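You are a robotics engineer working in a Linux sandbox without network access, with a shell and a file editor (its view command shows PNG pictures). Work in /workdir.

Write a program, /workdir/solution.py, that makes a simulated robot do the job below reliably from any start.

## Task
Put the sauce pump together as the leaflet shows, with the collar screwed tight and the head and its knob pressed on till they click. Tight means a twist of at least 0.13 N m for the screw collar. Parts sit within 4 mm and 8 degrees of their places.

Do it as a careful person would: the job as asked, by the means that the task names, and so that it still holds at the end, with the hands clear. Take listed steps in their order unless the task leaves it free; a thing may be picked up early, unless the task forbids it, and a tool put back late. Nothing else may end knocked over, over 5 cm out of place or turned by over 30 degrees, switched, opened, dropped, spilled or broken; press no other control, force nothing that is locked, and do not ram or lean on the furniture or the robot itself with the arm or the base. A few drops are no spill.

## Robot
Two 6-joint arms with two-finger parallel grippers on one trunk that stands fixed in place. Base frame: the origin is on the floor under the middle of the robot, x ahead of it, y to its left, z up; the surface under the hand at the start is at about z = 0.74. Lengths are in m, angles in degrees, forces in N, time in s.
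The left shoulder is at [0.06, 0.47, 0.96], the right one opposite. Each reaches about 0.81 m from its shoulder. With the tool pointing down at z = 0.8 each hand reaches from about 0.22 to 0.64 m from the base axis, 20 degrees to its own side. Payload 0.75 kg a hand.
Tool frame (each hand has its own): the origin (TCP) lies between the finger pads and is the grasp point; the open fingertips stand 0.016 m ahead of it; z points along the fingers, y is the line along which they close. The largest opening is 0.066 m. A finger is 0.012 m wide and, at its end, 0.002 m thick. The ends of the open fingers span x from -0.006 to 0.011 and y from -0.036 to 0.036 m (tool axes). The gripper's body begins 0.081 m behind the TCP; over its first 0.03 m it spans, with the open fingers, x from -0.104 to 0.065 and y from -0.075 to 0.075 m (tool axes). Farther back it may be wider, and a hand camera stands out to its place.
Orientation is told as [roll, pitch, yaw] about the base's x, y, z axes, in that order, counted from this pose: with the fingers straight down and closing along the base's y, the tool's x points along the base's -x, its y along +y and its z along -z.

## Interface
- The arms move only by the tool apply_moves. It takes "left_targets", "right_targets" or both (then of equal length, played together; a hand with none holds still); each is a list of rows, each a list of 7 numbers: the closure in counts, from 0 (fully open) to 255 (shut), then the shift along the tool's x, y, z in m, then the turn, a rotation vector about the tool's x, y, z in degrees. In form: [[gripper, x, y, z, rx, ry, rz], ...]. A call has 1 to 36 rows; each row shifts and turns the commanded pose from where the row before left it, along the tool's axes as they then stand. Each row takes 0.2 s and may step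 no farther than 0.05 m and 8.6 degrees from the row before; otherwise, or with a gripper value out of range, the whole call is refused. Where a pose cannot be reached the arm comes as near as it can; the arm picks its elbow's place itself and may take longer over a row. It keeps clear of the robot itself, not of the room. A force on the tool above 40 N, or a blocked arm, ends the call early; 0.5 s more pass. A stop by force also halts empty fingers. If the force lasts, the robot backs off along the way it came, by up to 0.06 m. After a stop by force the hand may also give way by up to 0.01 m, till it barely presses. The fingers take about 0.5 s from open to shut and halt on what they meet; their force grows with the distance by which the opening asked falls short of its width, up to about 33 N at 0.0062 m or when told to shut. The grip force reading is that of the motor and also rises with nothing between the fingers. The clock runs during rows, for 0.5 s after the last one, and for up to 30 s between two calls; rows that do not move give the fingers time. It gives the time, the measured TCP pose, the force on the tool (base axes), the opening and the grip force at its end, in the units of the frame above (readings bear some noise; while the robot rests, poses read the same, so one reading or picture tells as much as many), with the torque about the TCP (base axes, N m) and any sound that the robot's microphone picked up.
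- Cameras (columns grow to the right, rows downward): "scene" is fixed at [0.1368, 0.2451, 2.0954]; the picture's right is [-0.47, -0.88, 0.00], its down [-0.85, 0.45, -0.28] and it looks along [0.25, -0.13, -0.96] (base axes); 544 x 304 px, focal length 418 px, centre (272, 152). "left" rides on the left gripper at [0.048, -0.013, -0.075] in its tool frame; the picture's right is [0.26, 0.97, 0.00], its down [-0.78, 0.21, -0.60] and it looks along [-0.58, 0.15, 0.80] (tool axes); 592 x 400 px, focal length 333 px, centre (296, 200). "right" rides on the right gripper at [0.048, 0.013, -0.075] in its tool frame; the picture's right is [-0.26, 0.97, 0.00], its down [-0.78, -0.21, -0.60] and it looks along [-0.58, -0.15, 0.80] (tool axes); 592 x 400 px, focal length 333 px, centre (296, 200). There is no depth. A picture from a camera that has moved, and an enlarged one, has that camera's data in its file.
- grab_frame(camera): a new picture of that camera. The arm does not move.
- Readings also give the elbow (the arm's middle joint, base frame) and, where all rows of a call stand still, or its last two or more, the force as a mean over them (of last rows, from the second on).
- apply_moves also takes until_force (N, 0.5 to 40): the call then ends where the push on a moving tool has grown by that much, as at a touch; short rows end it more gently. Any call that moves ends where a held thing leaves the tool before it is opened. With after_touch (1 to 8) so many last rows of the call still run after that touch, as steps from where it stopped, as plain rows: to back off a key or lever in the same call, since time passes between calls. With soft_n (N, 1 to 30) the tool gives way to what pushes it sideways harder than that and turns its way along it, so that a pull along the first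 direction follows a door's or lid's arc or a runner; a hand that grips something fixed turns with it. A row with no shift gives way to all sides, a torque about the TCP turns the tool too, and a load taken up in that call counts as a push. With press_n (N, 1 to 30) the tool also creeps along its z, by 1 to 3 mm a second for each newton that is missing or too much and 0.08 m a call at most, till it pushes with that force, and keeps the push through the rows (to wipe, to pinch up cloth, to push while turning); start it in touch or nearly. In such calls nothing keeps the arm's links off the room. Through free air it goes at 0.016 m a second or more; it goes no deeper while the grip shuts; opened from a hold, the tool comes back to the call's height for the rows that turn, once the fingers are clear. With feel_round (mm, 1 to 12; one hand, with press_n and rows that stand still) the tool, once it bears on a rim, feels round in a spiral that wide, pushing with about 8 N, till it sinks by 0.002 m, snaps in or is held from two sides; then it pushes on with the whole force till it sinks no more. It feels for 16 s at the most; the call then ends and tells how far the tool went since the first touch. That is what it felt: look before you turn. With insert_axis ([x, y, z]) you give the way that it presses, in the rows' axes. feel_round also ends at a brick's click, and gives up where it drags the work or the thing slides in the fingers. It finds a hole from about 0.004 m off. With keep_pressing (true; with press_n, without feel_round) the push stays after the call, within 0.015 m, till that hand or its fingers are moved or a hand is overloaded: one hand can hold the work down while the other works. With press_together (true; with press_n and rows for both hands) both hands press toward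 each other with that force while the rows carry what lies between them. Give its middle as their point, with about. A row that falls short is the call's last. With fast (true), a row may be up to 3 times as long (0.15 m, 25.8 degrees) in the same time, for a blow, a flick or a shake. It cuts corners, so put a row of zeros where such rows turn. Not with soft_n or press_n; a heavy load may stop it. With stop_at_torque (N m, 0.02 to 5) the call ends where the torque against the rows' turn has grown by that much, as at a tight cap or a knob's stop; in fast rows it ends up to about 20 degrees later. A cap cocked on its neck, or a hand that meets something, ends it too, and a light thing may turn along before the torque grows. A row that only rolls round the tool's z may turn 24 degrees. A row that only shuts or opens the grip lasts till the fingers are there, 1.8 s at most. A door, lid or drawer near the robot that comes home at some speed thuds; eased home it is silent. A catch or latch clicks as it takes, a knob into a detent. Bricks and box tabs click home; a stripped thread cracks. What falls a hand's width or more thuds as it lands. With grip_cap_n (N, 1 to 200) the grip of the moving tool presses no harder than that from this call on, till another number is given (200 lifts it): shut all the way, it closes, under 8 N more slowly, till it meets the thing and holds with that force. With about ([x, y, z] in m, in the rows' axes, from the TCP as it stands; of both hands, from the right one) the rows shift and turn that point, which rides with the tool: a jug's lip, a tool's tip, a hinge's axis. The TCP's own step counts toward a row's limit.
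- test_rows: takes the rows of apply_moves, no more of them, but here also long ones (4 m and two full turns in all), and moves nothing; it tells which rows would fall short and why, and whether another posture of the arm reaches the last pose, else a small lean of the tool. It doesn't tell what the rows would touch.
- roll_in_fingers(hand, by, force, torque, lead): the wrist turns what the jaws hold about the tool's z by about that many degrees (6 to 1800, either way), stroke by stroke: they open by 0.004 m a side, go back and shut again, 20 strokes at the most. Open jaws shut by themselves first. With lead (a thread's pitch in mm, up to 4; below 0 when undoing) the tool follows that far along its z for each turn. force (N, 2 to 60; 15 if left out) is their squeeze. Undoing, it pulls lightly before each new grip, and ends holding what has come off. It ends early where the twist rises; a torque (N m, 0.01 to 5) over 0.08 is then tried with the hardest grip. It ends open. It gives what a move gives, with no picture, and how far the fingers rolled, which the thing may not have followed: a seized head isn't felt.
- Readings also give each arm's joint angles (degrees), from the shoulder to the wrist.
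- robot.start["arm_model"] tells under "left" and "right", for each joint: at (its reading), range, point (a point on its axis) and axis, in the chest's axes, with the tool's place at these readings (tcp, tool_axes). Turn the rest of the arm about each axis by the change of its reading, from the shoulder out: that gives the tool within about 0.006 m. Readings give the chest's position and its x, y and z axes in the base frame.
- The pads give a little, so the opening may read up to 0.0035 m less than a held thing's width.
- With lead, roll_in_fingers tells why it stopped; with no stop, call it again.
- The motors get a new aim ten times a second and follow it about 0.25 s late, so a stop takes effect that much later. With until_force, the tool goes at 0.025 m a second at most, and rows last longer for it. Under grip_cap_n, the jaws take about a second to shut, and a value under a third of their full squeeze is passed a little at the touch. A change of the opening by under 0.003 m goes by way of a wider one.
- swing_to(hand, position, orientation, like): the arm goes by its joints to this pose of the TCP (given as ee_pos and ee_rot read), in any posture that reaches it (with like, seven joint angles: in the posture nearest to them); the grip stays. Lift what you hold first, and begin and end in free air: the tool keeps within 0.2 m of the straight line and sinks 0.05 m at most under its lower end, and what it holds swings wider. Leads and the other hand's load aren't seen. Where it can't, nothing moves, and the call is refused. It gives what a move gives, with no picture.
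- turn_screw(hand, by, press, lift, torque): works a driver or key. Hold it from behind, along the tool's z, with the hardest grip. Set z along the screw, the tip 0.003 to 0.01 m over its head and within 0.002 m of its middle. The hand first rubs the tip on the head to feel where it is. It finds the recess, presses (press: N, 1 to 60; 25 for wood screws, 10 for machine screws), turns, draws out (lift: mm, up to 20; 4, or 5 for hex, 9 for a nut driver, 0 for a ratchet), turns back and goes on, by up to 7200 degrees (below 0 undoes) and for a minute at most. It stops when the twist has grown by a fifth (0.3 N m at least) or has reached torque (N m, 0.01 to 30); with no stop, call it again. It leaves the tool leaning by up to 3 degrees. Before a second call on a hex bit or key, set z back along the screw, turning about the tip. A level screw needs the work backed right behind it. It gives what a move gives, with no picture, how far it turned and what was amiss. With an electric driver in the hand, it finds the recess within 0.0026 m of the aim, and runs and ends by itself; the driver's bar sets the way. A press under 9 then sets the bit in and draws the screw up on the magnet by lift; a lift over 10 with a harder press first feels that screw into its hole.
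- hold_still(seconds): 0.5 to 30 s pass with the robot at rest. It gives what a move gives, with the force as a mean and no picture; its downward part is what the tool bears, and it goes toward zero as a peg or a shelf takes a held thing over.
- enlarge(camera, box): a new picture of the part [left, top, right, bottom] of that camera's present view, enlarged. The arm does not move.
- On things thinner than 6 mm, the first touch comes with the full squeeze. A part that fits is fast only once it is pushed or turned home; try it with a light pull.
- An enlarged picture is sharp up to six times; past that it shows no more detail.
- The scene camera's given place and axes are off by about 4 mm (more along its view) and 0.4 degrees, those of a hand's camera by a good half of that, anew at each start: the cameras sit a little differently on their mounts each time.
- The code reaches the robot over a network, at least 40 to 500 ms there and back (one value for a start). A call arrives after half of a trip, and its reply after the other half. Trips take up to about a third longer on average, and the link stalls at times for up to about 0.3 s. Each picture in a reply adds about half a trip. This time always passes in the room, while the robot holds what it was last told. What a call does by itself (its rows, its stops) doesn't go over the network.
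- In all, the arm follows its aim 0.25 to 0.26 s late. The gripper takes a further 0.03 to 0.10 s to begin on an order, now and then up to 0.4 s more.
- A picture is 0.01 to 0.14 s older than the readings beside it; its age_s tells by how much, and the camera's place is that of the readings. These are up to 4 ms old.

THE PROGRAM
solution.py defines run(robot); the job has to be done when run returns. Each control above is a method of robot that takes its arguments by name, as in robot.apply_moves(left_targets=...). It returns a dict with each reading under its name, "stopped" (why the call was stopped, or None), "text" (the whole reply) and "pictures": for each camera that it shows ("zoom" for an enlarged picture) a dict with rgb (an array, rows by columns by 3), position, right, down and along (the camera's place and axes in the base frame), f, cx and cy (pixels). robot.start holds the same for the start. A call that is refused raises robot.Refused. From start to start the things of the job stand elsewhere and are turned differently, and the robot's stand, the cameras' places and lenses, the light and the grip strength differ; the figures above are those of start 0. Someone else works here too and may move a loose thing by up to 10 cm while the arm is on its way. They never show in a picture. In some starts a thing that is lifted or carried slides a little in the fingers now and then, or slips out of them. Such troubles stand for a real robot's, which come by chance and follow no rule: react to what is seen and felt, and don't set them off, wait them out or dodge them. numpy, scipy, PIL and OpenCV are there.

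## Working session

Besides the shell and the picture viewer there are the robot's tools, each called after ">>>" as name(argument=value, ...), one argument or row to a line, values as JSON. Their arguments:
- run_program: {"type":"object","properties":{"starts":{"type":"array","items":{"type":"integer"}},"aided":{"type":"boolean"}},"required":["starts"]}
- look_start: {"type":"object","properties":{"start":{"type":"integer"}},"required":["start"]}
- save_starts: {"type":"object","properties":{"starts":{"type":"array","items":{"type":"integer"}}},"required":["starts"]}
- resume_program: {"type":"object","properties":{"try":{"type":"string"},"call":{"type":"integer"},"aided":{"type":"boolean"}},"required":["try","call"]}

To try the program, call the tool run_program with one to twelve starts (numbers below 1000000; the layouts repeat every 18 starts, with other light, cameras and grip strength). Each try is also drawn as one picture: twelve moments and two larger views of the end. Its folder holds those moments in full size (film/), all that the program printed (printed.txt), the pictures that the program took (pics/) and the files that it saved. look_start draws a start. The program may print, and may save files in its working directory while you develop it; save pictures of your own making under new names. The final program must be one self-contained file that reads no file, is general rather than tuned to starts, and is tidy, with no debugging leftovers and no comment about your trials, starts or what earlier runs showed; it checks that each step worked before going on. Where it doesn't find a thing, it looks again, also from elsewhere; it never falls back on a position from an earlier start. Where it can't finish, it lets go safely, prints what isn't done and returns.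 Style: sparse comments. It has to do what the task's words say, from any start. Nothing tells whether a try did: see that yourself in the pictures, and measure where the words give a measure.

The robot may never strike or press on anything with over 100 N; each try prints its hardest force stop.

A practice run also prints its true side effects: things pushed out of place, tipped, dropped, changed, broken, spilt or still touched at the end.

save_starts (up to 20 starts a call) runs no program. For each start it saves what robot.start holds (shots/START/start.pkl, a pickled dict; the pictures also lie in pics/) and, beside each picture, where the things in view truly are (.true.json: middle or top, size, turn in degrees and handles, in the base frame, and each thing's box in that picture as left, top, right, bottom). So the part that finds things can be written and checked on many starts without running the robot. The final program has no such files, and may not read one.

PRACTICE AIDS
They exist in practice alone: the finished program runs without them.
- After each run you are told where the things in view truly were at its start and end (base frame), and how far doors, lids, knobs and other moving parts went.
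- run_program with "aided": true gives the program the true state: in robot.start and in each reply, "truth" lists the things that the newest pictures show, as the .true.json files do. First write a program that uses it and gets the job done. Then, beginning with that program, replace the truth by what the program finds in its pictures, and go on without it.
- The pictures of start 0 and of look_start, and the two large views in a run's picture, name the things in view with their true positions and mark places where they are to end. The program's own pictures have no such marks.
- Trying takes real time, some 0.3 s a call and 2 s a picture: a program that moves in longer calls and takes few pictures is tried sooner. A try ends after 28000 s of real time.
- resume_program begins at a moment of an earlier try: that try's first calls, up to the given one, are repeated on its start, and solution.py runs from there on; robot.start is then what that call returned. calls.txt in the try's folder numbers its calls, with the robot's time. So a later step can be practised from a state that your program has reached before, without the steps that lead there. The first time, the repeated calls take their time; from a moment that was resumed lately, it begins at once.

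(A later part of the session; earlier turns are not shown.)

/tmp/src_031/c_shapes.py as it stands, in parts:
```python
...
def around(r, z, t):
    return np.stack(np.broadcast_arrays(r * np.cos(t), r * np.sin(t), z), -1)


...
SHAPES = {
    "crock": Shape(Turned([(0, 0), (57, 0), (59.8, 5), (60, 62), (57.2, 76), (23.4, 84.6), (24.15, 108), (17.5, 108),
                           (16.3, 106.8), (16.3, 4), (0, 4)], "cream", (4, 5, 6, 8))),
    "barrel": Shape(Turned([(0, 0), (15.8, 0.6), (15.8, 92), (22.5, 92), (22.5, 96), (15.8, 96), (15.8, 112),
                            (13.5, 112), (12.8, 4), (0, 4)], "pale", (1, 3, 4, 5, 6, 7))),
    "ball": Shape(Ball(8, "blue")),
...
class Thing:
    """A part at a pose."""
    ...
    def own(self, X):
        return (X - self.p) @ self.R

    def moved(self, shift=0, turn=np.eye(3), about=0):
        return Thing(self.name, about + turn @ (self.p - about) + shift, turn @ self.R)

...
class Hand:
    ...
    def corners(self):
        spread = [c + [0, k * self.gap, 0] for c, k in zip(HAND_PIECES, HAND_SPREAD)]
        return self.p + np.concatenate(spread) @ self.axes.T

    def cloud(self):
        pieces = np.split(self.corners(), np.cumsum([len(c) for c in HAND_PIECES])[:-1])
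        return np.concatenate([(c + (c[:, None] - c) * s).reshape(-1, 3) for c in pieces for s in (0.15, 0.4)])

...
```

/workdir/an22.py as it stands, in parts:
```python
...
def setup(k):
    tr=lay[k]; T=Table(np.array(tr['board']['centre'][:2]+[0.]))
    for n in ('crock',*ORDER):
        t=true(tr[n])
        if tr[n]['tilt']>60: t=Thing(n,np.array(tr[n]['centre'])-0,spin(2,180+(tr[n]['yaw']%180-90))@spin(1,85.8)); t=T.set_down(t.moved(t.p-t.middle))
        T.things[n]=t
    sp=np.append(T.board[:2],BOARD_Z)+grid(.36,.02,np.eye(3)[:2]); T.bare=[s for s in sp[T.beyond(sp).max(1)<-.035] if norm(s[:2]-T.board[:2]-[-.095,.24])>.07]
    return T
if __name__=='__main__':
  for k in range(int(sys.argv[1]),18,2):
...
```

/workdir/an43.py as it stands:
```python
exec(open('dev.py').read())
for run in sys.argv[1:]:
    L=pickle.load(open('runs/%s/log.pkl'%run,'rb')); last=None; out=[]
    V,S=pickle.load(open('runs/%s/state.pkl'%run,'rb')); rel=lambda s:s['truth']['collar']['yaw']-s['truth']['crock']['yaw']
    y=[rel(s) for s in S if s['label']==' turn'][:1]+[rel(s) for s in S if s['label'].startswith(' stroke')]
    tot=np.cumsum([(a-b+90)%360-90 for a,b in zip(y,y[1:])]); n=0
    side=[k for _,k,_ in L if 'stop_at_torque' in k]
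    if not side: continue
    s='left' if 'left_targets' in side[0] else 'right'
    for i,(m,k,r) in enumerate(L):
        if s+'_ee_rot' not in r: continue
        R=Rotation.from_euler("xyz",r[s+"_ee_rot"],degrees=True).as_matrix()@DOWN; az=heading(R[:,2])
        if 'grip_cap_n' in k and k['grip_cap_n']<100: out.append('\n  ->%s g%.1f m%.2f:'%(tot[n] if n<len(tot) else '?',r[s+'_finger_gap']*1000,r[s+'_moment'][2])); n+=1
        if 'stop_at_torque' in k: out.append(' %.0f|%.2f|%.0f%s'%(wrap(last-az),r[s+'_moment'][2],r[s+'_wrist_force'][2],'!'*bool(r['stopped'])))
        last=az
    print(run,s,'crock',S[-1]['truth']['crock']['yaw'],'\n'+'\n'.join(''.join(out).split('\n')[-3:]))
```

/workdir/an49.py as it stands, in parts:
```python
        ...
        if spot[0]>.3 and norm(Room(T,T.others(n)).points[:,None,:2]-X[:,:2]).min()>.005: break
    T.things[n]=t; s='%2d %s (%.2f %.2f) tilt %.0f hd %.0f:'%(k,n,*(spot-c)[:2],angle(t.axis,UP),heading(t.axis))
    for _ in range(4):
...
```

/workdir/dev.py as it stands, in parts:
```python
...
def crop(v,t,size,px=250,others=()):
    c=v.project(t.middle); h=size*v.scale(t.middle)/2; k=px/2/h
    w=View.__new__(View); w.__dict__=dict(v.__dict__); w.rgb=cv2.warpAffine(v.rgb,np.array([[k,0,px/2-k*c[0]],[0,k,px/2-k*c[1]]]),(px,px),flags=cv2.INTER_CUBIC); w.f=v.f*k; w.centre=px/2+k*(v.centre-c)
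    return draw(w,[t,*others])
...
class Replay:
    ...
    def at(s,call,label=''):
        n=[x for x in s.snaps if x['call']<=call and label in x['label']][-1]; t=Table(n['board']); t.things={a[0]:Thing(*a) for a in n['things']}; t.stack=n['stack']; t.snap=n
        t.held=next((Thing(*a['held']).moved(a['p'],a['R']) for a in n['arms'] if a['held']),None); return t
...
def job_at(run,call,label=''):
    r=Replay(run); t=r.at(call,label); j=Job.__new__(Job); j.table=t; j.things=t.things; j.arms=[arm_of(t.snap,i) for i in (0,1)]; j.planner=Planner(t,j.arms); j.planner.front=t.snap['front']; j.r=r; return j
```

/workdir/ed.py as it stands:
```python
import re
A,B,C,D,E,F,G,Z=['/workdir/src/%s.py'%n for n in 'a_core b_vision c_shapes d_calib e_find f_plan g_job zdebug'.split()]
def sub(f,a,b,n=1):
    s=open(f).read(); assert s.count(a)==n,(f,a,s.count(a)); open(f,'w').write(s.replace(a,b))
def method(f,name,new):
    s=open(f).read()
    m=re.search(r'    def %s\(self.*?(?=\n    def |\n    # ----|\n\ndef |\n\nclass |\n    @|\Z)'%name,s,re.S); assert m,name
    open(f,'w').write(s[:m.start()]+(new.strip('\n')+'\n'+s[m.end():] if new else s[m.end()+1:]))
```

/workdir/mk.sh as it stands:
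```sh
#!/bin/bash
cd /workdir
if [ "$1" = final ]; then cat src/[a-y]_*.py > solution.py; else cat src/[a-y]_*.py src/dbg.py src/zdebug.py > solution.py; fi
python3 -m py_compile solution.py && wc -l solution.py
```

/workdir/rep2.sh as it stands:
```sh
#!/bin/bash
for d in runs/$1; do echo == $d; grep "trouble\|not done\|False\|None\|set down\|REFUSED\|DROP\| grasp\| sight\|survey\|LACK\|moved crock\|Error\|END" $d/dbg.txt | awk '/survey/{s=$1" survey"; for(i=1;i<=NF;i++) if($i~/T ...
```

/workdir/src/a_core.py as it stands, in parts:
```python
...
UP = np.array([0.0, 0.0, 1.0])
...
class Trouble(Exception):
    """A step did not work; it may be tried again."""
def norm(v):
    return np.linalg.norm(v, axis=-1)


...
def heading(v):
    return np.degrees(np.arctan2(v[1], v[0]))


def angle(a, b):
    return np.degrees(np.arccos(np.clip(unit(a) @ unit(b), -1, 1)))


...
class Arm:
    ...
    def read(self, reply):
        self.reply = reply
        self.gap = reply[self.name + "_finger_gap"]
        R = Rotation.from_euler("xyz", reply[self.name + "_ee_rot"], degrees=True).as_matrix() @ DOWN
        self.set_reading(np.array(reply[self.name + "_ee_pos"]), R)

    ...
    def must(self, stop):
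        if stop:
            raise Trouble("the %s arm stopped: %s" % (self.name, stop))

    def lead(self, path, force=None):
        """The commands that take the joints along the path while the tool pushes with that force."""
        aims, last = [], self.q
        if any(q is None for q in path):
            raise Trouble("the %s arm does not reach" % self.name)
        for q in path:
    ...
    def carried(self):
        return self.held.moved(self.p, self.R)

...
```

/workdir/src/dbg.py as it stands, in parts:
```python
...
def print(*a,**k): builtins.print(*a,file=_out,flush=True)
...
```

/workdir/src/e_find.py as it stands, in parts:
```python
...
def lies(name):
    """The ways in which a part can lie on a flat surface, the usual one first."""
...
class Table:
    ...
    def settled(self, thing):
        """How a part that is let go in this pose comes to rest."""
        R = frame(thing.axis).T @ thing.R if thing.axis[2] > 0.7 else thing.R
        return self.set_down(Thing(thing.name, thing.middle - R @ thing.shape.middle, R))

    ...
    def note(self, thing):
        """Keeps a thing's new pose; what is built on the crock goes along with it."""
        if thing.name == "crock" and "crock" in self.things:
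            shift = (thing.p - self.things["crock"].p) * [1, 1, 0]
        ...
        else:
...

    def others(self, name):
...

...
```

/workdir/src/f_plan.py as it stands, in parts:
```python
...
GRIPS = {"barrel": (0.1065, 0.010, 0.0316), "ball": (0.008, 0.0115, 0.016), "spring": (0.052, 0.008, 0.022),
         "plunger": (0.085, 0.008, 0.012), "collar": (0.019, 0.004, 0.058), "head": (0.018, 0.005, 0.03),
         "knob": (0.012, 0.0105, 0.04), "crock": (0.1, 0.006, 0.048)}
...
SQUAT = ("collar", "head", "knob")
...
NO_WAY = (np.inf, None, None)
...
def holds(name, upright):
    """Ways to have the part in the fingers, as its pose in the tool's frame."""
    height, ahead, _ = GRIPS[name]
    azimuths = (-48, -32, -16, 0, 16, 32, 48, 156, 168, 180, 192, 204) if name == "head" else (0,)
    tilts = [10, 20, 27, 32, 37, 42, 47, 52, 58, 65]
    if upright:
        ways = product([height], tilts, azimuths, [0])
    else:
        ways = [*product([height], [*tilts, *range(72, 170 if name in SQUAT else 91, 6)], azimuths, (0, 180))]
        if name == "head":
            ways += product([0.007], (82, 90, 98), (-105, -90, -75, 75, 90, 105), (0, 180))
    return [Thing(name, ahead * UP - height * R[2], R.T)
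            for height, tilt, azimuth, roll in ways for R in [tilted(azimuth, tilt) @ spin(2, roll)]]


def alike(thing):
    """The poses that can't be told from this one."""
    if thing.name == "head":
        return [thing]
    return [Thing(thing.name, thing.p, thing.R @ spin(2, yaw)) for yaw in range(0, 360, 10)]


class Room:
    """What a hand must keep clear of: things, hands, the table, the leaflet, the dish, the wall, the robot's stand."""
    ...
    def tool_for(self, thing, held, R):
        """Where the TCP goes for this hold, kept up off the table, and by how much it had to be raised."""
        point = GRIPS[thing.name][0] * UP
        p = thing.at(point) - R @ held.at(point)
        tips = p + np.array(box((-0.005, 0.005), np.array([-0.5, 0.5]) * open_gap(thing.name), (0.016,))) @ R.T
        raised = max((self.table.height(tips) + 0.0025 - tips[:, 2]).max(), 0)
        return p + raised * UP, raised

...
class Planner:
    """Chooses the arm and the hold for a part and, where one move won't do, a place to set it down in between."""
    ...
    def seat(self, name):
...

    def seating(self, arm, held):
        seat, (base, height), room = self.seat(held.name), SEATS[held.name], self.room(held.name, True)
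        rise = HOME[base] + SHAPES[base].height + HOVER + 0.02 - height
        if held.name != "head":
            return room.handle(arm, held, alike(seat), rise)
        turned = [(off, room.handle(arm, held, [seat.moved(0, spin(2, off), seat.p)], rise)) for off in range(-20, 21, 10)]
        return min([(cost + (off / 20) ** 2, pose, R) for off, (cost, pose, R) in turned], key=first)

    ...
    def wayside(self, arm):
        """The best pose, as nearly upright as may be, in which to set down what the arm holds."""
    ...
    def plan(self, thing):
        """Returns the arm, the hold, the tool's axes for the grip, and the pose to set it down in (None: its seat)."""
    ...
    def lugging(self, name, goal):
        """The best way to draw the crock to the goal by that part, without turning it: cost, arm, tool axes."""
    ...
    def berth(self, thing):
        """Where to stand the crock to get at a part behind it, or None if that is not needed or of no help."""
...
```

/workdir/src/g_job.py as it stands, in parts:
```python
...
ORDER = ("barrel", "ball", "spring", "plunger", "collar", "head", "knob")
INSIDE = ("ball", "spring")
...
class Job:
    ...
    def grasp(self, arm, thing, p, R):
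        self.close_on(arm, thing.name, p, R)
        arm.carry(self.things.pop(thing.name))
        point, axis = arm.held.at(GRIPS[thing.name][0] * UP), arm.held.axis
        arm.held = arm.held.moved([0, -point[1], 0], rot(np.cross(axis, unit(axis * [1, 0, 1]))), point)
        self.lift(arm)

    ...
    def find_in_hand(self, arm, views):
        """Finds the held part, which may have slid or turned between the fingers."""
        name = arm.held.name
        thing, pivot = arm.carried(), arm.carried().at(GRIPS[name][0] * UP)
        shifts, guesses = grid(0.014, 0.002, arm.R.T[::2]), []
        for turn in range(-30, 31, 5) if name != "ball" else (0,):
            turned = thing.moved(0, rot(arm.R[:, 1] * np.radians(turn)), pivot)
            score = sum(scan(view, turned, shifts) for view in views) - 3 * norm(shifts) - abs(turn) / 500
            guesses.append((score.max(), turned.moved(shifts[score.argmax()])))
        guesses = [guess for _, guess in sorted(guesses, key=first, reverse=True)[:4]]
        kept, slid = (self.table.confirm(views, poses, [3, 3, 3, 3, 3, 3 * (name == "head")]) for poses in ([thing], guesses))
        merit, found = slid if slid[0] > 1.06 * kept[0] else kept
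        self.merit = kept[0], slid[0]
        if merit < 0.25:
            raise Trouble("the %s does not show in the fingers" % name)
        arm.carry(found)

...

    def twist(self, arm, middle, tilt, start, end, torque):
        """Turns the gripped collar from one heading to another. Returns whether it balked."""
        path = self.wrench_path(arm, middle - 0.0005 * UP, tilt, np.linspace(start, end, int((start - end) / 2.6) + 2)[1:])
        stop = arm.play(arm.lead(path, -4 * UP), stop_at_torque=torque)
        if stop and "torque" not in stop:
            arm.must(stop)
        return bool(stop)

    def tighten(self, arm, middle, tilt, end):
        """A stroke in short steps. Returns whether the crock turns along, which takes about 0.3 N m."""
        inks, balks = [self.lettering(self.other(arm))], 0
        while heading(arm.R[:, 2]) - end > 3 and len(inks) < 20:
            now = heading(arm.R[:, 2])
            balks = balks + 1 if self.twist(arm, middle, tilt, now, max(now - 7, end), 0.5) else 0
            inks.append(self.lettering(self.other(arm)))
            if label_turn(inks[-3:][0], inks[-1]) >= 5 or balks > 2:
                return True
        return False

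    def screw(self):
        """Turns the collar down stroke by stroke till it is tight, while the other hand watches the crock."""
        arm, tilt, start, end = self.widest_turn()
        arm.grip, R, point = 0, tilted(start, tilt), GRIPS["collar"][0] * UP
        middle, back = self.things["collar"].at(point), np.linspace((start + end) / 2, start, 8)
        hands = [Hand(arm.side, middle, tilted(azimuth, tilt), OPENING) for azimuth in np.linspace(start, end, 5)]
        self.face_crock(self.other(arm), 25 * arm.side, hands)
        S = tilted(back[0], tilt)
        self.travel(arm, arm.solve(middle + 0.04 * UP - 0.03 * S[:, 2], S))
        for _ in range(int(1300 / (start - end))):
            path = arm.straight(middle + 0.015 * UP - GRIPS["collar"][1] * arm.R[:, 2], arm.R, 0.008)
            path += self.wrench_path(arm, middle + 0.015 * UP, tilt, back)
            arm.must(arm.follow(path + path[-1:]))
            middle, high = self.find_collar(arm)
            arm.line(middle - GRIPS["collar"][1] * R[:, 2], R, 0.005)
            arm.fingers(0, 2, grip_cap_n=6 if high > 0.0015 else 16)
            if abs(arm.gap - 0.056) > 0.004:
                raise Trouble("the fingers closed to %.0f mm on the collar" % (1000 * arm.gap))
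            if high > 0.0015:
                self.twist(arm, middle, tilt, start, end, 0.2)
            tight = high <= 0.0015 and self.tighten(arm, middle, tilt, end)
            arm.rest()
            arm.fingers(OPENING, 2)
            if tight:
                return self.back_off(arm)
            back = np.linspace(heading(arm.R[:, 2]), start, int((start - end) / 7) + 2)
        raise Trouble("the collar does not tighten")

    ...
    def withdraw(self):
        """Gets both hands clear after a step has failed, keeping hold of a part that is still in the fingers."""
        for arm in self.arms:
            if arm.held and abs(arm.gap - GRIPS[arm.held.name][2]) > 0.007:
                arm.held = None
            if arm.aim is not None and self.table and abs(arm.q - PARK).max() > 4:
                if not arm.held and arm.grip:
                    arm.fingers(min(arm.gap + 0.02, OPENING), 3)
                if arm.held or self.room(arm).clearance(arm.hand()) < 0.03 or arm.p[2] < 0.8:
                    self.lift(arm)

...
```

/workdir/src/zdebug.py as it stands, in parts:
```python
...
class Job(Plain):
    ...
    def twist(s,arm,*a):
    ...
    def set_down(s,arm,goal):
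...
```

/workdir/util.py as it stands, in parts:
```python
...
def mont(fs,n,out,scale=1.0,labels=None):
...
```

```bash
cd /workdir && ./rep2.sh "038_start11" | grep -v " sight .* 1 0"; grep " stroke\| spout\| front" runs/038_start11/dbg.txt | tail -7 | cut -c1-330; python3 an43.py 038_start11 | cut -c1-60 | tail -2
```

```text
== runs/038_start11
[11 survey
[45 p25]  sight barrel left 2 0.83 err(9.2 4.7 -0.0) tilt 0/0
[51 p25]  grasp barrel tilt 32 cost 2.1 gap 30.5 [17. 29. 82.  4. 39. -5.]
[53 p25] DROP barrel [0.5163 0.0312 1.0294]
trouble: dropped
[65 survey
[69 p36]  sight barrel left 2 0.74 err(6.9 4.5 -0.5) tilt 0/0
[74 p36]  grasp barrel tilt 38 cost 2.0 gap 30.3 [38. 37. 70.  1. 38.  0.]
[108 p45]  sight ball left 2 0.85 err(8.5 4.5 -0.4) tilt 0/0
[112 p45]  grasp ball tilt 32 cost 1.5 gap 14.2 [ 39.  47.  69. -35.  60.  88.]
[137 p54]  sight spring left 2 0.64 err(8.4 7.2 1.6) tilt 1/0
[144 p54]  grasp spring tilt 26 cost 1.7 gap 21.5 [ 32.  13. 121.  38.  39. -86.]
[146 p54] DROP spring [0.4849 0.0564 0.9984]
trouble: dropped
[158 survey
[162 p65]  sight spring left 2 0.65 err(5.7 5.7 1.7) tilt 1/0
[167 p65]  grasp spring tilt 27 cost 2.4 gap 22.0 [43. 33. 85.  5. 37. -8.]
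[198 p74]  sight plunger left 2 0.93 err(9.7 3.9 -0.7) tilt 0/0
[203 p74]  grasp plunger tilt 32 cost 0.8 gap 10.1 [ 18.  24.  96.  29.  39. -50.]
[205 p74] DROP plunger [0.513  0.027  1.0231]
trouble: dropped
[217 survey plu(8.0 5.3 -0.8)T94/94
[221 p85]  sight plunger left 2 0.79 err(8.3 4.9 -1.8) tilt 94/94
[225 p85]  grasp plunger tilt 87 cost 4.3 gap 10.4 [ 28.  48.  61.   6.  62. -78.]
[263 p94]  sight collar right 2 0.73 err(5.1 4.9 -1.2) tilt 0/0
[268 p94]  grasp collar tilt 32 cost 2.8 gap 56.0 [ 17.  37.  87.  35.  37. -68.]
[270 p94] DROP collar [ 0.5387 -0.0369  1.0143]
trouble: dropped
[282 survey
[286 p105]  sight collar right 2 0.73 err(6.5 5.3 -1.3) tilt 0/0
[290 p105]  grasp collar tilt 37 cost 2.3 gap 56.1 [ 31.  50.  65.  29.  37. -48.]
[444 p146]  sight head right 2 0.78 err(5.8 5.3 -0.6) tilt 0/0 yaw 109/109
[453 p146]  grasp head tilt 36 cost 2.5 gap 29.2 [ 55.  42.  79. -37.  73. 119.]
[455 p146] DROP head [0.5011 0.0141 1.0253]
trouble: dropped
[467 survey hea(7.3 5.7 -0.1)T90/90
[471 p157]  sight head left 2 0.73 err(6.4 5.4 -0.4) tilt 91/90 yaw 45/136
[476 p157]  grasp head tilt 90 cost 3.4 gap 29.1 [63. 40. 79.  5. 62. 18.]
[559 p178]  enter False (-0.0 -0.4 5.0) (0.1 -1.1 -2.4) 
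[581 p184]  sight knob left 2 0.82 err(9.4 5.1 -1.4) tilt 1/0
[587 p184]  grasp knob tilt 42 cost 2.1 gap 38.6 [ 62.  38.  91. -58.  43.  98.]
[589 p184] DROP knob [0.4242 0.0662 1.2163]
trouble: dropped
[601 survey
[605 p195]  sight knob right 2 0.88 err(9.2 7.0 -2.2) tilt 0/0
[609 p195]  grasp knob tilt 37 cost 0.9 gap 39.0 [ 64.  50.  66. -32.  39.  56.]
[610 p195]   LACK 13
END calls 677 pics 209 real 2234 cpu 370
[390 p127]  stroke 0.76 high 3.5 m 0.13 [0.504, 0.011] -90.0 -129.0
[397 p128]  stroke 0.74 high 2.6 m 0.07 [0.504, 0.011] -90.0 144.0
[404 p129]  stroke 0.74 high 1.6 m 0.11 [0.503, 0.011] -90.0 58.0
[436 p143]  stroke 0.76 high 0.6 m 0.10[0.5] 0.13[2.0] 0.10[2.0] 0.05[0.5] 0.01[1.0] 0.05[0.5] 0.10[-2.0] 0.30[-1.0] 0.29[0.5] 0.66[-0.5] 0.76[2.0] 0.76[5.5] [0.502, 0.012] -96.0 0.0
[439 p144]  front 173.25 [142. 204.] -96.0 -96.0 err(7.3 4.5 -0.5) tilt 0/0
[661 p207]  spout 20.5 0.61 err(8.6 5.7 -2.4) tilt 1/1 yaw 153/153
[676 p209]  spout 2.5 0.58 err(7.1 3.3 -0.8) tilt 0/1 yaw 171/171
  ->712.0 g57.5 m0.07: 95|0.11|6
  ->770.0 g56.7 m0.03: 7|0.10|4 8|0.13|2 8|0.10|2 8|0.05|2 8
```

```bash
cd /workdir && cat > an50.py <<'EOF'
import pickle,sys,numpy as np
for run in sys.argv[1:]:
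    L=pickle.load(open('runs/%s/log.pkl'%run,'rb')); tot=0; last=None; on=False; out=[]; m=None
    for i,(n,k,r) in enumerate(L):
        if n=='apply_moves' and 'stop_at_torque' in k:
            on=True; a='left' if 'left_targets' in k else 'right'; m=(r[a+'_moment'][2],r[a+'_wrist_force'],k['stop_at_torque'],r['stopped'],r[a+'_finger_gap'],r[a+'_joint angles'])
        T={t['name'].split()[-1]:t for t in r.get('truth',[])}
        if 'collar' in T and 'crock' in T:
            rel=T['crock']['yaw']-T['collar']['yaw']
            if last is not None and on: tot+=(rel-last+60)%360-60
            last=rel
            if m and m[2]==.5: out.append('%d: %.0f crock %.0f m %.2f F%s %s g%.1f %s'%(i,tot,T['crock']['yaw'],m[0],m[1],'!'*bool(m[3]),m[4]*1000,np.round(m[5])[[4,5,6]]))
            m=None
    print(run,'total',tot); print('\n'.join(out[-int(12/len(sys.argv[1:])):]))
EOF
python3 an50.py 038_start11
```

```text
038_start11 total 768.0
408: 715 crock -91 m 0.10 F[10.2, -9.0, 3.7]  g56.2 [-35.  44.  60.]
410: 722 crock -92 m 0.13 F[10.3, -10.9, 2.0]  g56.2 [-30.  38.  51.]
412: 729 crock -92 m 0.10 F[10.0, -9.9, 1.6]  g56.2 [-25.  33.  40.]
414: 735 crock -92 m 0.05 F[11.0, -10.1, 1.9]  g56.2 [-15.  30.  25.]
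416: 742 crock -92 m 0.01 F[8.9, -8.1, 1.0]  g56.2 [-3. 28.  8.]
418: 750 crock -91 m 0.05 F[1.7, 0.2, 0.8]  g56.2 [  9.  29. -10.]
420: 757 crock -91 m 0.10 F[-2.8, 2.9, 5.3]  g56.3 [ 20.  31. -27.]
422: 763 crock -91 m 0.30 F[-2.8, 2.4, 4.0]  g56.4 [ 28.  35. -40.]
424: 765 crock -91 m 0.29 F[-3.8, 3.0, 5.5]  g55.9 [ 33.  40. -51.]
426: 767 crock -91 m 0.66 F[-5.2, 1.1, 4.9]  g55.9 [ 36.  46. -58.]
428: 768 crock -93 m 0.76 F[-6.6, 3.2, 5.6]  g56.3 [ 37.  52. -63.]
430: 768 crock -96 m 0.76 F[-7.6, 2.7, 4.6]  g56.2 [ 38.  58. -68.]
```

```bash
cd /workdir && python3 - <<'EOF'
from util import *
import glob
ims=[]
for r in (1,5,13):
    f=sorted(glob.glob('runs/038_start%d/film/*'%r))[-1]; print(f); ims.append(Image.open(f))
print(ims[0].size)
mont([Image.open('runs/038_start%d/film.png'%r).crop((0,620,640,980)) for r in (1,5,13)],2,'pics/m1.png')
EOF
```

```text
runs/038_start1/film/11_167s.png
runs/038_start5/film/11_185s.png
runs/038_start13/film/11_514s.png
(640, 400)
```

View /workdir/pics/m1.png

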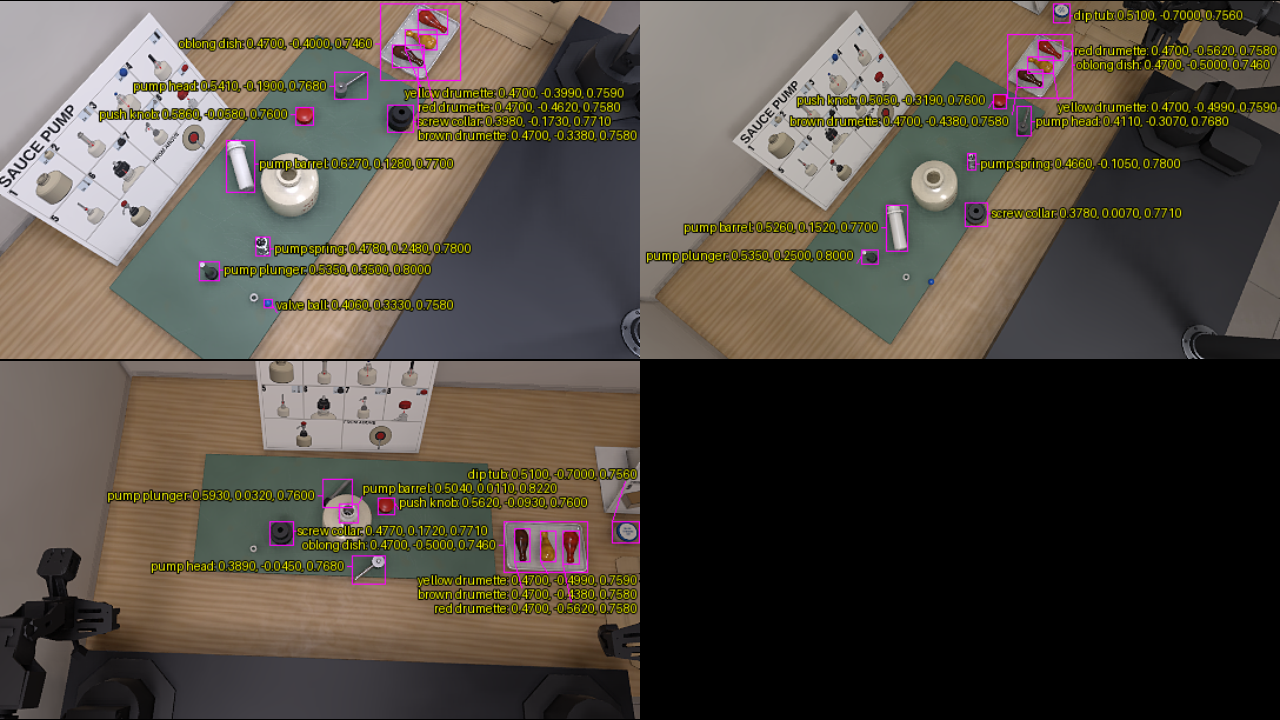

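```bash
cd /workdir && cat > an51.py <<'EOF'
import pickle,sys,glob,numpy as np
for d in sorted(glob.glob('runs/03[2-9]_*')+glob.glob('runs/04*')):
    try: L=pickle.load(open(d+'/log.pkl','rb'))
    except: continue
    tot=0; last=None; on=False; out=[]; m=None
    for i,(n,k,r) in enumerate(L):
        if n=='apply_moves' and 'stop_at_torque' in k:
            on=True; a='left' if 'left_targets' in k else 'right'; m=(r[a+'_moment'][2],r[a+'_wrist_force'][2],r['stopped'])
        T={t['name'].split()[-1]:t for t in r.get('truth',[])}
        if 'collar' in T and 'crock' in T:
            rel=T['crock']['yaw']-T['collar']['yaw']
            if last is not None and on: tot+=(rel-last+60)%360-60
            last=rel
            if m: out.append('%.0f/%.0f/%.2f%s'%(tot,-90-T['crock']['yaw'],m[0],'!'*bool(m[2])))
            m=None
    if tot>700: print(d[5:],' '.join(out[-4:]))
EOF
python3 an51.py
```

```text
032_start0 726/0/0.23 740/0/0.14 750/0/-0.06! 750/1/0.00!
032_start2 761/2/0.34 762/2/0.10 761/2/-0.16! 763/4/-0.23!
032_start4 726/1/0.08 739/1/0.08 750/1/0.37 753/1/0.29
032_start6 730/1/0.05 743/1/0.01 748/1/-0.11! 750/1/-0.04!
032_start8 745/0/0.06 757/0/0.10 764/1/-0.14! 766/3/-0.33!
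033_start1 732/1/0.08 745/1/0.09 750/1/-0.08! 750/1/-0.05!
033_start10 764/0/0.10 764/0/0.22 764/1/0.40 764/1/0.30
033_start11 799/4/0.06 812/4/0.15 816/4/-0.12! 817/4/-0.12!
033_start15 705/0/0.17 714/1/0.23 728/1/0.25 742/1/0.24
033_start3 753/1/0.44 753/1/0.20 753/1/-0.15! 753/1/-0.19!
033_start6 726/4/0.08 738/4/0.09 747/4/-0.12! 748/4/0.00!
034_start1 735/0/0.04 747/0/0.02 751/0/-0.13! 752/0/-0.08!
034_start14 731/0/0.10 745/0/0.09 751/0/-0.10! 753/1/-0.08!
034_start16 729/0/0.06 741/1/0.00 749/1/-0.06! 753/1/-0.02!
034_start17 701/0/0.10 713/0/0.19 726/0/0.32 730/0/-0.12!
034_start2 752/0/0.28 752/0/0.07 752/0/-0.20! 752/0/0.01!
034_start5 738/4/0.06 750/4/0.18 754/4/-0.09! 754/7/-0.11!
034_start7 719/1/0.15 730/1/0.15 743/1/0.26 748/1/-0.09!
034_start9 733/1/0.06 747/1/-0.05 750/1/-0.11! 753/1/-0.01!
035_start35 721/2/0.05 728/4/0.04 738/4/0.08 748/3/0.19
036_start18 707/2/0.11 717/3/0.08 727/4/0.09 737/4/0.03
036_start26 750/2/0.06 760/2/0.04 766/2/-0.35! 769/3/-0.30!
036_start48 728/5/0.09 738/5/0.09 748/5/0.07 755/5/-0.01!
038_start11 765/1/0.29 767/1/0.66 768/3/0.76 768/6/0.76
```

```bash
cd /workdir && cat > e8.py <<'EOF'
from ed import *
sub(F,'''        if name == "head":
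            ways += product([0.007], (82, 90, 98), (-105, -90, -75, 75, 90, 105), (0, 180))
''','''        if name == "head":
            ways += product([0.007], (82, 90, 98), (-105, -90, -75, 75, 90, 105), (0, 180))
        elif name not in SQUAT:
            ways += product(SHAPES[name].height * np.array([0.3, 0.55]), range(54, 135, 9), [0], (0, 180))
''')
sub(F,'''def alike(thing):''','''def pinch(held):
    """The point on a held part's axis that lies between the pads."""
    return held.own(GRIPS[held.name][1] * UP) * UP


def alike(thing):''')
sub(F,"        point = GRIPS[thing.name][0] * UP\n","        point = pinch(held)\n")
sub(F,'''        if held.name != "head":
            return room''','''        if pinch(held)[2] < GRIPS[held.name][0] - 0.015:
            return NO_WAY
        if held.name != "head":
            return room''')
sub(G,"point, axis = arm.held.at(GRIPS[thing.name][0] * UP), arm.held.axis","point, axis = arm.held.at(pinch(arm.held)), arm.held.axis")
sub(G,"arm.carried().at(GRIPS[name][0] * UP)","arm.carried().at(pinch(arm.held))")
sub(A,'''            raise Trouble("the %s arm stopped: %s" % (self.name, stop))
''','''            raise Trouble("the %s arm stopped: %s" % (self.name, stop))
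        if self.slipped():
            raise Trouble("the %s has left the fingers" % self.held.name)

    def slipped(self):
        return self.held and abs(self.gap - GRIPS[self.held.name][2]) > 0.007
''')
sub(G,"if arm.held and abs(arm.gap - GRIPS[arm.held.name][2]) > 0.007:","if arm.slipped():")
sub(G,"def twist(self, arm, middle, tilt, start, end, torque):","def twist(self, arm, middle, tilt, start, end, push, torque):")
sub(G,"arm.lead(path, -4 * UP), stop_at_torque=torque","arm.lead(path, -push * UP), stop_at_torque=torque")
sub(G,"max(now - 7, end), 0.5)","max(now - 7, end), -2, 0.5)")
sub(G,"start, end, 0.2)","start, end, 4, 0.2)")
sub(G,"which takes about 0.3 N m.","which takes some 0.4 N m.")
EOF
python3 e8.py && ./mk.sh && cat > an52.py <<'EOF'
exec(open('an22.py').read().split("if __name__")[0])
rng=np.random.default_rng(int(sys.argv[1]))
def solve(T,P,n):
    s=''
    for _ in range(4):
        b=P.berth(T.things[n]); home=T.things['crock']
        if b is not None:
            s+=' [berth %s %.1f]'%(np.round((b-home.p)[:2],2),P.lugging('collar' if 'collar' in T.stack else 'crock',b)[0]); P.reserved=[home]; T.note(home.moved(b-home.p))
        try: arm,held,R,goal=P.plan(T.things[n])
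        except Trouble as e: return s+' NONE'
        s+=' %s%.0f@%.0f/%.1f'%(arm.name[0].upper(),angle(held.axis,-UP),pinch(held)[2]*1000,P.cost)
        if b is not None:
            arm.held=held; goal=goal or P.wayside(arm); arm.held=None; T.note(home); P.reserved=[]
        if goal is None: break
        s+='>%.0f'%angle(goal.axis,UP); T.things[n]=T.settled(goal)
    return s
if sys.argv[2]=='runs':
  for run,n in (('038_start1','barrel'),('038_start5','barrel'),('038_start13','plunger')):
    j=job_at(run,9999,'survey'); j.table.bare=setup(int(run[9:])).bare; t0=time.time(); print(run,solve(j.table,j.planner,n),'%.0fs'%(time.time()-t0),flush=True)
for it in range(30):
  for n in sys.argv[3].split(','):
    k=rng.integers(18); T=setup(k); P=Planner(T,arms); t0=time.time()
    for m in ORDER[:ORDER.index(n)]:
        T.stack.append(m); T.things[m]=P.seat(m)
        if m in INSIDE: del T.things[m]
    c=T.things['crock'].p; ls=lies(n)[:3-(n=='head')]
    while 1:
        lie=ls[rng.integers(len(ls))]; R=lie[rng.integers(len(lie))]; spot=c+around(rng.uniform(.075,.17),0,rng.uniform(-2,2))
        t=T.set_down(Thing(n,spot-R@SHAPES[n].middle,R)); X=t.at(t.shape.corners[::5])
        if X[:,0].max()<T.board[0]+.165 and norm(Room(T,T.others(n)).points[:,None,:2]-t.at(t.shape.cloud[::3])[:,:2]).min()>.002: break
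    T.things[n]=t; print('%2d %s (%.2f %.2f) tilt %.0f hd %.0f:'%(k,n,*(spot-c)[:2],angle(t.axis,UP),heading(t.axis)),solve(T,P,n),'%.0fs'%(time.time()-t0),flush=True)
EOF
export OMP_NUM_THREADS=1 OPENBLAS_NUM_THREADS=1; (timeout 560 python3 an52.py 1 runs barrel,spring,plunger > /tmp/a.txt 2>&1 &  timeout 560 python3 an52.py 2 x ball,collar,knob,head > /tmp/b.txt 2>&1; wait); sort -k2,2 /tmp/a.txt /tmp/b.txt | cut -c1-140
```

```text
2155 solution.py
038_start1  L126@62/25.7>90 L90@106/4.9 22s
038_start5  L81@62/14.0>0 R37@106/1.9 10s
038_start13  [berth [-0.05  0.  ] 2.0] NONE 15s
 0 ball (-0.05 -0.11) tilt 0 hd 0:  R27@8/1.1 2s
 0 ball (0.04 0.11) tilt 0 hd 0:  L10@8/5.8>0 L27@8/1.3 10s
 3 ball (0.12 0.11) tilt 0 hd 0:  L42@8/4.6 1s
 4 ball (0.05 -0.06) tilt 0 hd 0:  [berth [0.  0.1] 2.0] L27@8/0.7>0 R47@8/3.5 16s
 8 ball (0.03 0.13) tilt 0 hd 0:  L27@8/0.7 2s
10 ball (-0.00 -0.09) tilt 0 hd 0:  R32@8/4.5 2s
10 ball (0.09 -0.02) tilt 0 hd 0:  NONE 1s
12 ball (0.14 -0.07) tilt 0 hd 0:  NONE 3s
14 ball (0.11 0.06) tilt 0 hd 0:  L37@8/5.8 1s
15 ball (0.03 0.10) tilt 0 hd 0:  L20@8/2.8 3s
 0 barrel (-0.04 -0.10) tilt 0 hd 0:  L37@106/2.2 1s
 0 barrel (0.07 -0.07) tilt 0 hd 0:  R37@106/1.9 1s
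 1 barrel (0.08 0.07) tilt 0 hd 0:  L20@106/1.7 1s
 2 barrel (0.04 0.15) tilt 86 hd 36:  L90@106/14.1 6s
 2 barrel (0.08 -0.03) tilt 0 hd 0:  R37@106/2.1 1s
 5 barrel (0.03 0.14) tilt 86 hd -132:  L90@106/8.2 19s
 5 barrel (0.05 -0.12) tilt 0 hd 0:  R32@106/2.2 1s
 6 barrel (0.12 0.08) tilt 86 hd -84:  L117@34/24.9>90 R72@106/4.2 12s
 8 barrel (-0.03 -0.13) tilt 0 hd 0:  R32@106/2.6 1s
 8 barrel (-0.03 -0.15) tilt 86 hd 0:  R84@106/6.9 12s
 8 barrel (-0.03 -0.15) tilt 86 hd 84:  R90@106/7.0 13s
 8 barrel (0.03 -0.16) tilt 86 hd -156:  R72@106/3.6 2s
 8 barrel (0.03 0.14) tilt 0 hd 0:  L32@106/2.2 1s
 8 barrel (0.11 0.02) tilt 0 hd 0:  L42@107/2.6 2s
 8 barrel (0.12 0.01) tilt 86 hd 120:  L42@107/7.6 6s
 8 barrel (0.15 -0.05) tilt 0 hd 0:  R47@106/5.0 1s
 9 barrel (0.02 0.10) tilt 0 hd 0:  L10@106/1.7 1s
 9 barrel (0.09 0.00) tilt 86 hd 72:  L65@106/5.1 4s
12 barrel (0.03 0.13) tilt 0 hd 0:  L20@106/1.7 1s
12 barrel (0.14 -0.09) tilt 0 hd 0:  L52@106/5.9 1s
13 barrel (0.01 -0.16) tilt 0 hd 0:  R32@106/2.5 1s
13 barrel (0.08 0.04) tilt 0 hd 0:  L37@106/2.1 1s
14 barrel (0.09 -0.15) tilt 86 hd 60:  R108@34/17.7>90 R47@106/3.9 10s
14 barrel (0.12 -0.06) tilt 0 hd 0:  R42@107/2.4 1s
15 barrel (0.08 -0.13) tilt 0 hd 0:  R37@106/2.0 1s
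15 barrel (0.14 0.01) tilt 0 hd 0:  L52@106/5.6 1s
16 barrel (-0.01 0.14) tilt 86 hd 0:  L90@106/7.5 12s
16 barrel (0.06 0.14) tilt 86 hd 48:  L63@34/12.0>0 R37@106/2.2 11s
17 barrel (0.04 -0.08) tilt 0 hd 0:  R37@106/2.1 1s
17 barrel (0.12 0.06) tilt 0 hd 0:  L37@106/2.0 1s
 1 collar (0.06 0.15) tilt 90 hd -12:  L90@19/5.4 2s
 4 collar (0.08 0.10) tilt 180 hd -90:  L138@19/19.6>90 L65@19/5.5 63s
 6 collar (0.05 0.12) tilt 90 hd -72:  L90@19/10.1 27s
 8 collar (0.00 -0.15) tilt 90 hd 168:  R42@19/3.6 2s
11 collar (0.08 -0.05) tilt 180 hd -90:  [berth [0.   0.05] 2.2] R138@19/16.7>90 R47@19/2.7 59s
11 collar (0.09 0.14) tilt 180 hd -90:  L132@19/19.5>90 L52@19/4.8 46s
12 collar (0.02 -0.09) tilt 180 hd -90:  R132@19/19.7>90 L72@19/2.9 40s
12 collar (0.12 0.10) tilt 90 hd 72:  L78@19/6.3 8s
15 collar (0.09 -0.02) tilt 0 hd 0:  [berth [-0.05  0.05] 2.1] R42@19/5.8>0 R32@19/2.3 6s
16 collar (0.11 -0.08) tilt 180 hd -90:  R132@19/19.5>90 R47@19/4.0 44s
 0 head (0.09 0.05) tilt 90 hd -66:  NONE 2s
 0 head (0.15 0.04) tilt 90 hd -162:  NONE 3s
 1 head (0.08 -0.02) tilt 0 hd 0:  [berth [-0.05 -0.05] 3.0] L37@18/7.8>0 L10@18/1.3 21s
 4 head (0.10 -0.06) tilt 0 hd 0:  [berth [-0.05  0.05] 3.2] L42@18/6.7>0 L37@18/3.2 15s
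 9 head (-0.00 0.12) tilt 0 hd 0:  L10@18/0.6 1s
 9 head (0.14 0.03) tilt 90 hd 102:  L82@7/20.5>28 L10@18/0.3 27s
 9 head (0.16 -0.02) tilt 90 hd 18:  NONE 2s
11 head (0.13 -0.04) tilt 90 hd 54:  NONE 2s
11 head (0.15 -0.04) tilt 90 hd 114:  NONE 1s
12 head (-0.03 -0.15) tilt 90 hd -102:  R82@7/9.4 15s
 0 knob (0.13 0.00) tilt 180 hd -90:  NONE 8s
 0 knob (0.16 -0.04) tilt 90 hd 12:  NONE 5s
 1 knob (0.02 -0.13) tilt 0 hd 0:  R52@12/4.0 2s
 7 knob (0.07 0.14) tilt 180 hd -90:  L144@12/17.4>90 R58@12/1.6 42s
 8 knob (-0.00 -0.10) tilt 90 hd 180:  [berth [0.04 0.04] 8.7] R47@12/1.6>0 R32@12/1.1 15s
 8 knob (0.00 -0.13) tilt 0 hd 0:  R37@12/1.4 1s
 8 knob (0.11 0.01) tilt 90 hd -156:  NONE 3s
 8 knob (0.15 0.07) tilt 180 hd -90:  L132@12/21.8>90 L65@12/3.5 53s
13 knob (0.09 -0.10) tilt 0 hd 0:  R37@12/1.0 1s
16 knob (0.15 0.07) tilt 0 hd 0:  L42@12/4.2 1s
 1 plunger (-0.04 0.11) tilt 0 hd 0:  L20@85/0.1 1s
 1 plunger (0.01 0.16) tilt 0 hd 0:  L20@85/0.0 1s
 1 plunger (0.09 -0.12) tilt 94 hd -156:  NONE 8s
 1 plunger (0.09 0.08) tilt 94 hd 156:  L72@30/17.2>90 L84@85/2.2 16s
 1 plunger (0.12 -0.11) tilt 0 hd 0:  L47@85/4.4 1s
 3 plunger (-0.04 0.11) tilt 0 hd 0:  L37@85/1.2 1s
 3 plunger (-0.04 0.16) tilt 0 hd 0:  L37@85/1.4 1s
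 3 plunger (0.11 -0.13) tilt 0 hd 0:  R42@85/0.7 0s
 5 plunger (0.09 -0.01) tilt 94 hd 108:  [berth [ 0.   -0.05] 2.0] L52@85/6.5>0 L27@85/1.1 7s
 5 plunger (0.15 -0.06) tilt 94 hd 48:  NONE 4s
 6 plunger (0.13 0.06) tilt 0 hd 0:  L42@85/0.7 0s
 7 plunger (-0.02 0.11) tilt 0 hd 0:  L20@85/0.0 1s
 7 plunger (0.08 -0.07) tilt 0 hd 0:  L37@85/0.7 2s
 7 plunger (0.11 0.02) tilt 0 hd 0:  L27@85/0.2 1s
 8 plunger (0.03 -0.14) tilt 94 hd 0:  R99@30/15.9>90 R72@85/2.7 18s
10 plunger (0.07 0.06) tilt 0 hd 0:  L42@85/1.1 1s
10 plunger (0.10 -0.06) tilt 0 hd 0:  R47@85/3.2 0s
11 plunger (-0.00 -0.12) tilt 0 hd 0:  R32@85/0.7 1s
11 plunger (-0.02 -0.12) tilt 94 hd 180:  R84@85/8.6 14s
13 plunger (0.08 -0.04) tilt 0 hd 0:  R37@85/1.7 1s
14 plunger (0.11 -0.11) tilt 0 hd 0:  R37@85/0.1 1s
14 plunger (0.11 0.03) tilt 0 hd 0:  L42@85/0.9 1s
15 plunger (0.03 -0.15) tilt 0 hd 0:  R32@85/0.7 1s
15 plunger (0.11 0.04) tilt 94 hd 120:  L58@85/5.1 1s
16 plunger (0.08 -0.04) tilt 94 hd 60:  R126@30/22.6>90 R78@85/2.6 9s
16 plunger (0.08 0.03) tilt 94 hd 120:  L52@85/7.4 3s
17 plunger (0.08 -0.00) tilt 94 hd 120:  [berth [ 0.   -0.05] 2.0] L58@85/4.6>0 L27@85/1.1 5s
17 plunger (0.08 -0.01) tilt 0 hd 0:  R47@85/3.7 1s
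17 plunger (0.09 0.15) tilt 0 hd 0:  L32@85/0.2 1s
17 plunger (0.12 0.01) tilt 0 hd 0:  L47@85/3.7 1s
 1 spring (0.05 -0.07) tilt 0 hd 0:  [berth [0.   0.05] 2.0] L27@52/0.3>0 L27@52/0.3 13s
 1 spring (0.14 0.02) tilt 0 hd 0:  L32@52/1.1 1s
 2 spring (0.05 -0.07) tilt 0 hd 0:  R37@52/4.6 2s
 2 spring (0.06 0.14) tilt 0 hd 0:  L27@52/0.2 1s
 2 spring (0.09 -0.03) tilt 0 hd 0:  R52@52/9.4 5s
 2 spring (0.09 0.01) tilt 0 hd 0:  [berth [-0.04 -0.04] 1.9] L37@52/2.0>0 L27@52/0.3 8s
 2 spring (0.14 0.06) tilt 90 hd 24:  NONE 4s
 4 spring (0.09 0.14) tilt 0 hd 0:  L20@52/0.0 1s
 4 spring (0.15 0.02) tilt 90 hd 168:  [berth [-0.05  0.05] 2.0] L58@52/2.6>0 L37@52/0.8 16s
 5 spring (0.11 0.05) tilt 90 hd 132:  L52@52/5.1 2s
 6 spring (-0.04 -0.10) tilt 90 hd 24:  R99@18/13.6>90 R65@52/2.3 17s
 6 spring (-0.04 -0.11) tilt 0 hd 0:  R32@52/0.9 2s
 6 spring (0.14 0.08) tilt 0 hd 0:  L37@52/1.1 1s
 7 spring (0.16 0.01) tilt 90 hd 156:  L65@52/10.7 6s
 8 spring (-0.04 -0.16) tilt 90 hd 60:  R90@52/6.7 14s
 8 spring (0.11 0.06) tilt 90 hd 60:  NONE 4s
11 spring (-0.02 0.11) tilt 90 hd 48:  L78@52/3.5 3s
11 spring (0.12 0.03) tilt 90 hd 48:  NONE 3s
11 spring (0.12 0.08) tilt 0 hd 0:  L37@52/0.5 1s
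11 spring (0.14 0.08) tilt 0 hd 0:  L42@52/1.9 1s
12 spring (0.03 -0.08) tilt 0 hd 0:  R52@52/6.1 6s
14 spring (0.00 -0.08) tilt 0 hd 0:  R32@52/2.2 3s
14 spring (0.05 -0.13) tilt 0 hd 0:  R32@52/0.5 1s
15 spring (0.03 0.09) tilt 90 hd 132:  L65@52/2.4 3s
16 spring (0.05 0.08) tilt 0 hd 0:  L32@52/0.9 2s
17 spring (-0.01 0.13) tilt 90 hd 132:  L72@52/2.0 2s
17 spring (0.05 -0.10) tilt 90 hd 120:  R99@18/22.3>90 R52@52/2.1 25s
17 spring (0.07 -0.12) tilt 90 hd 72:  R117@18/16.7>90 L65@52/3.1 24s
17 spring (0.08 0.05) tilt 0 hd 0:  L37@52/2.9 2s
17 spring (0.13 0.08) tilt 0 hd 0:  L37@52/1.0 1s
```

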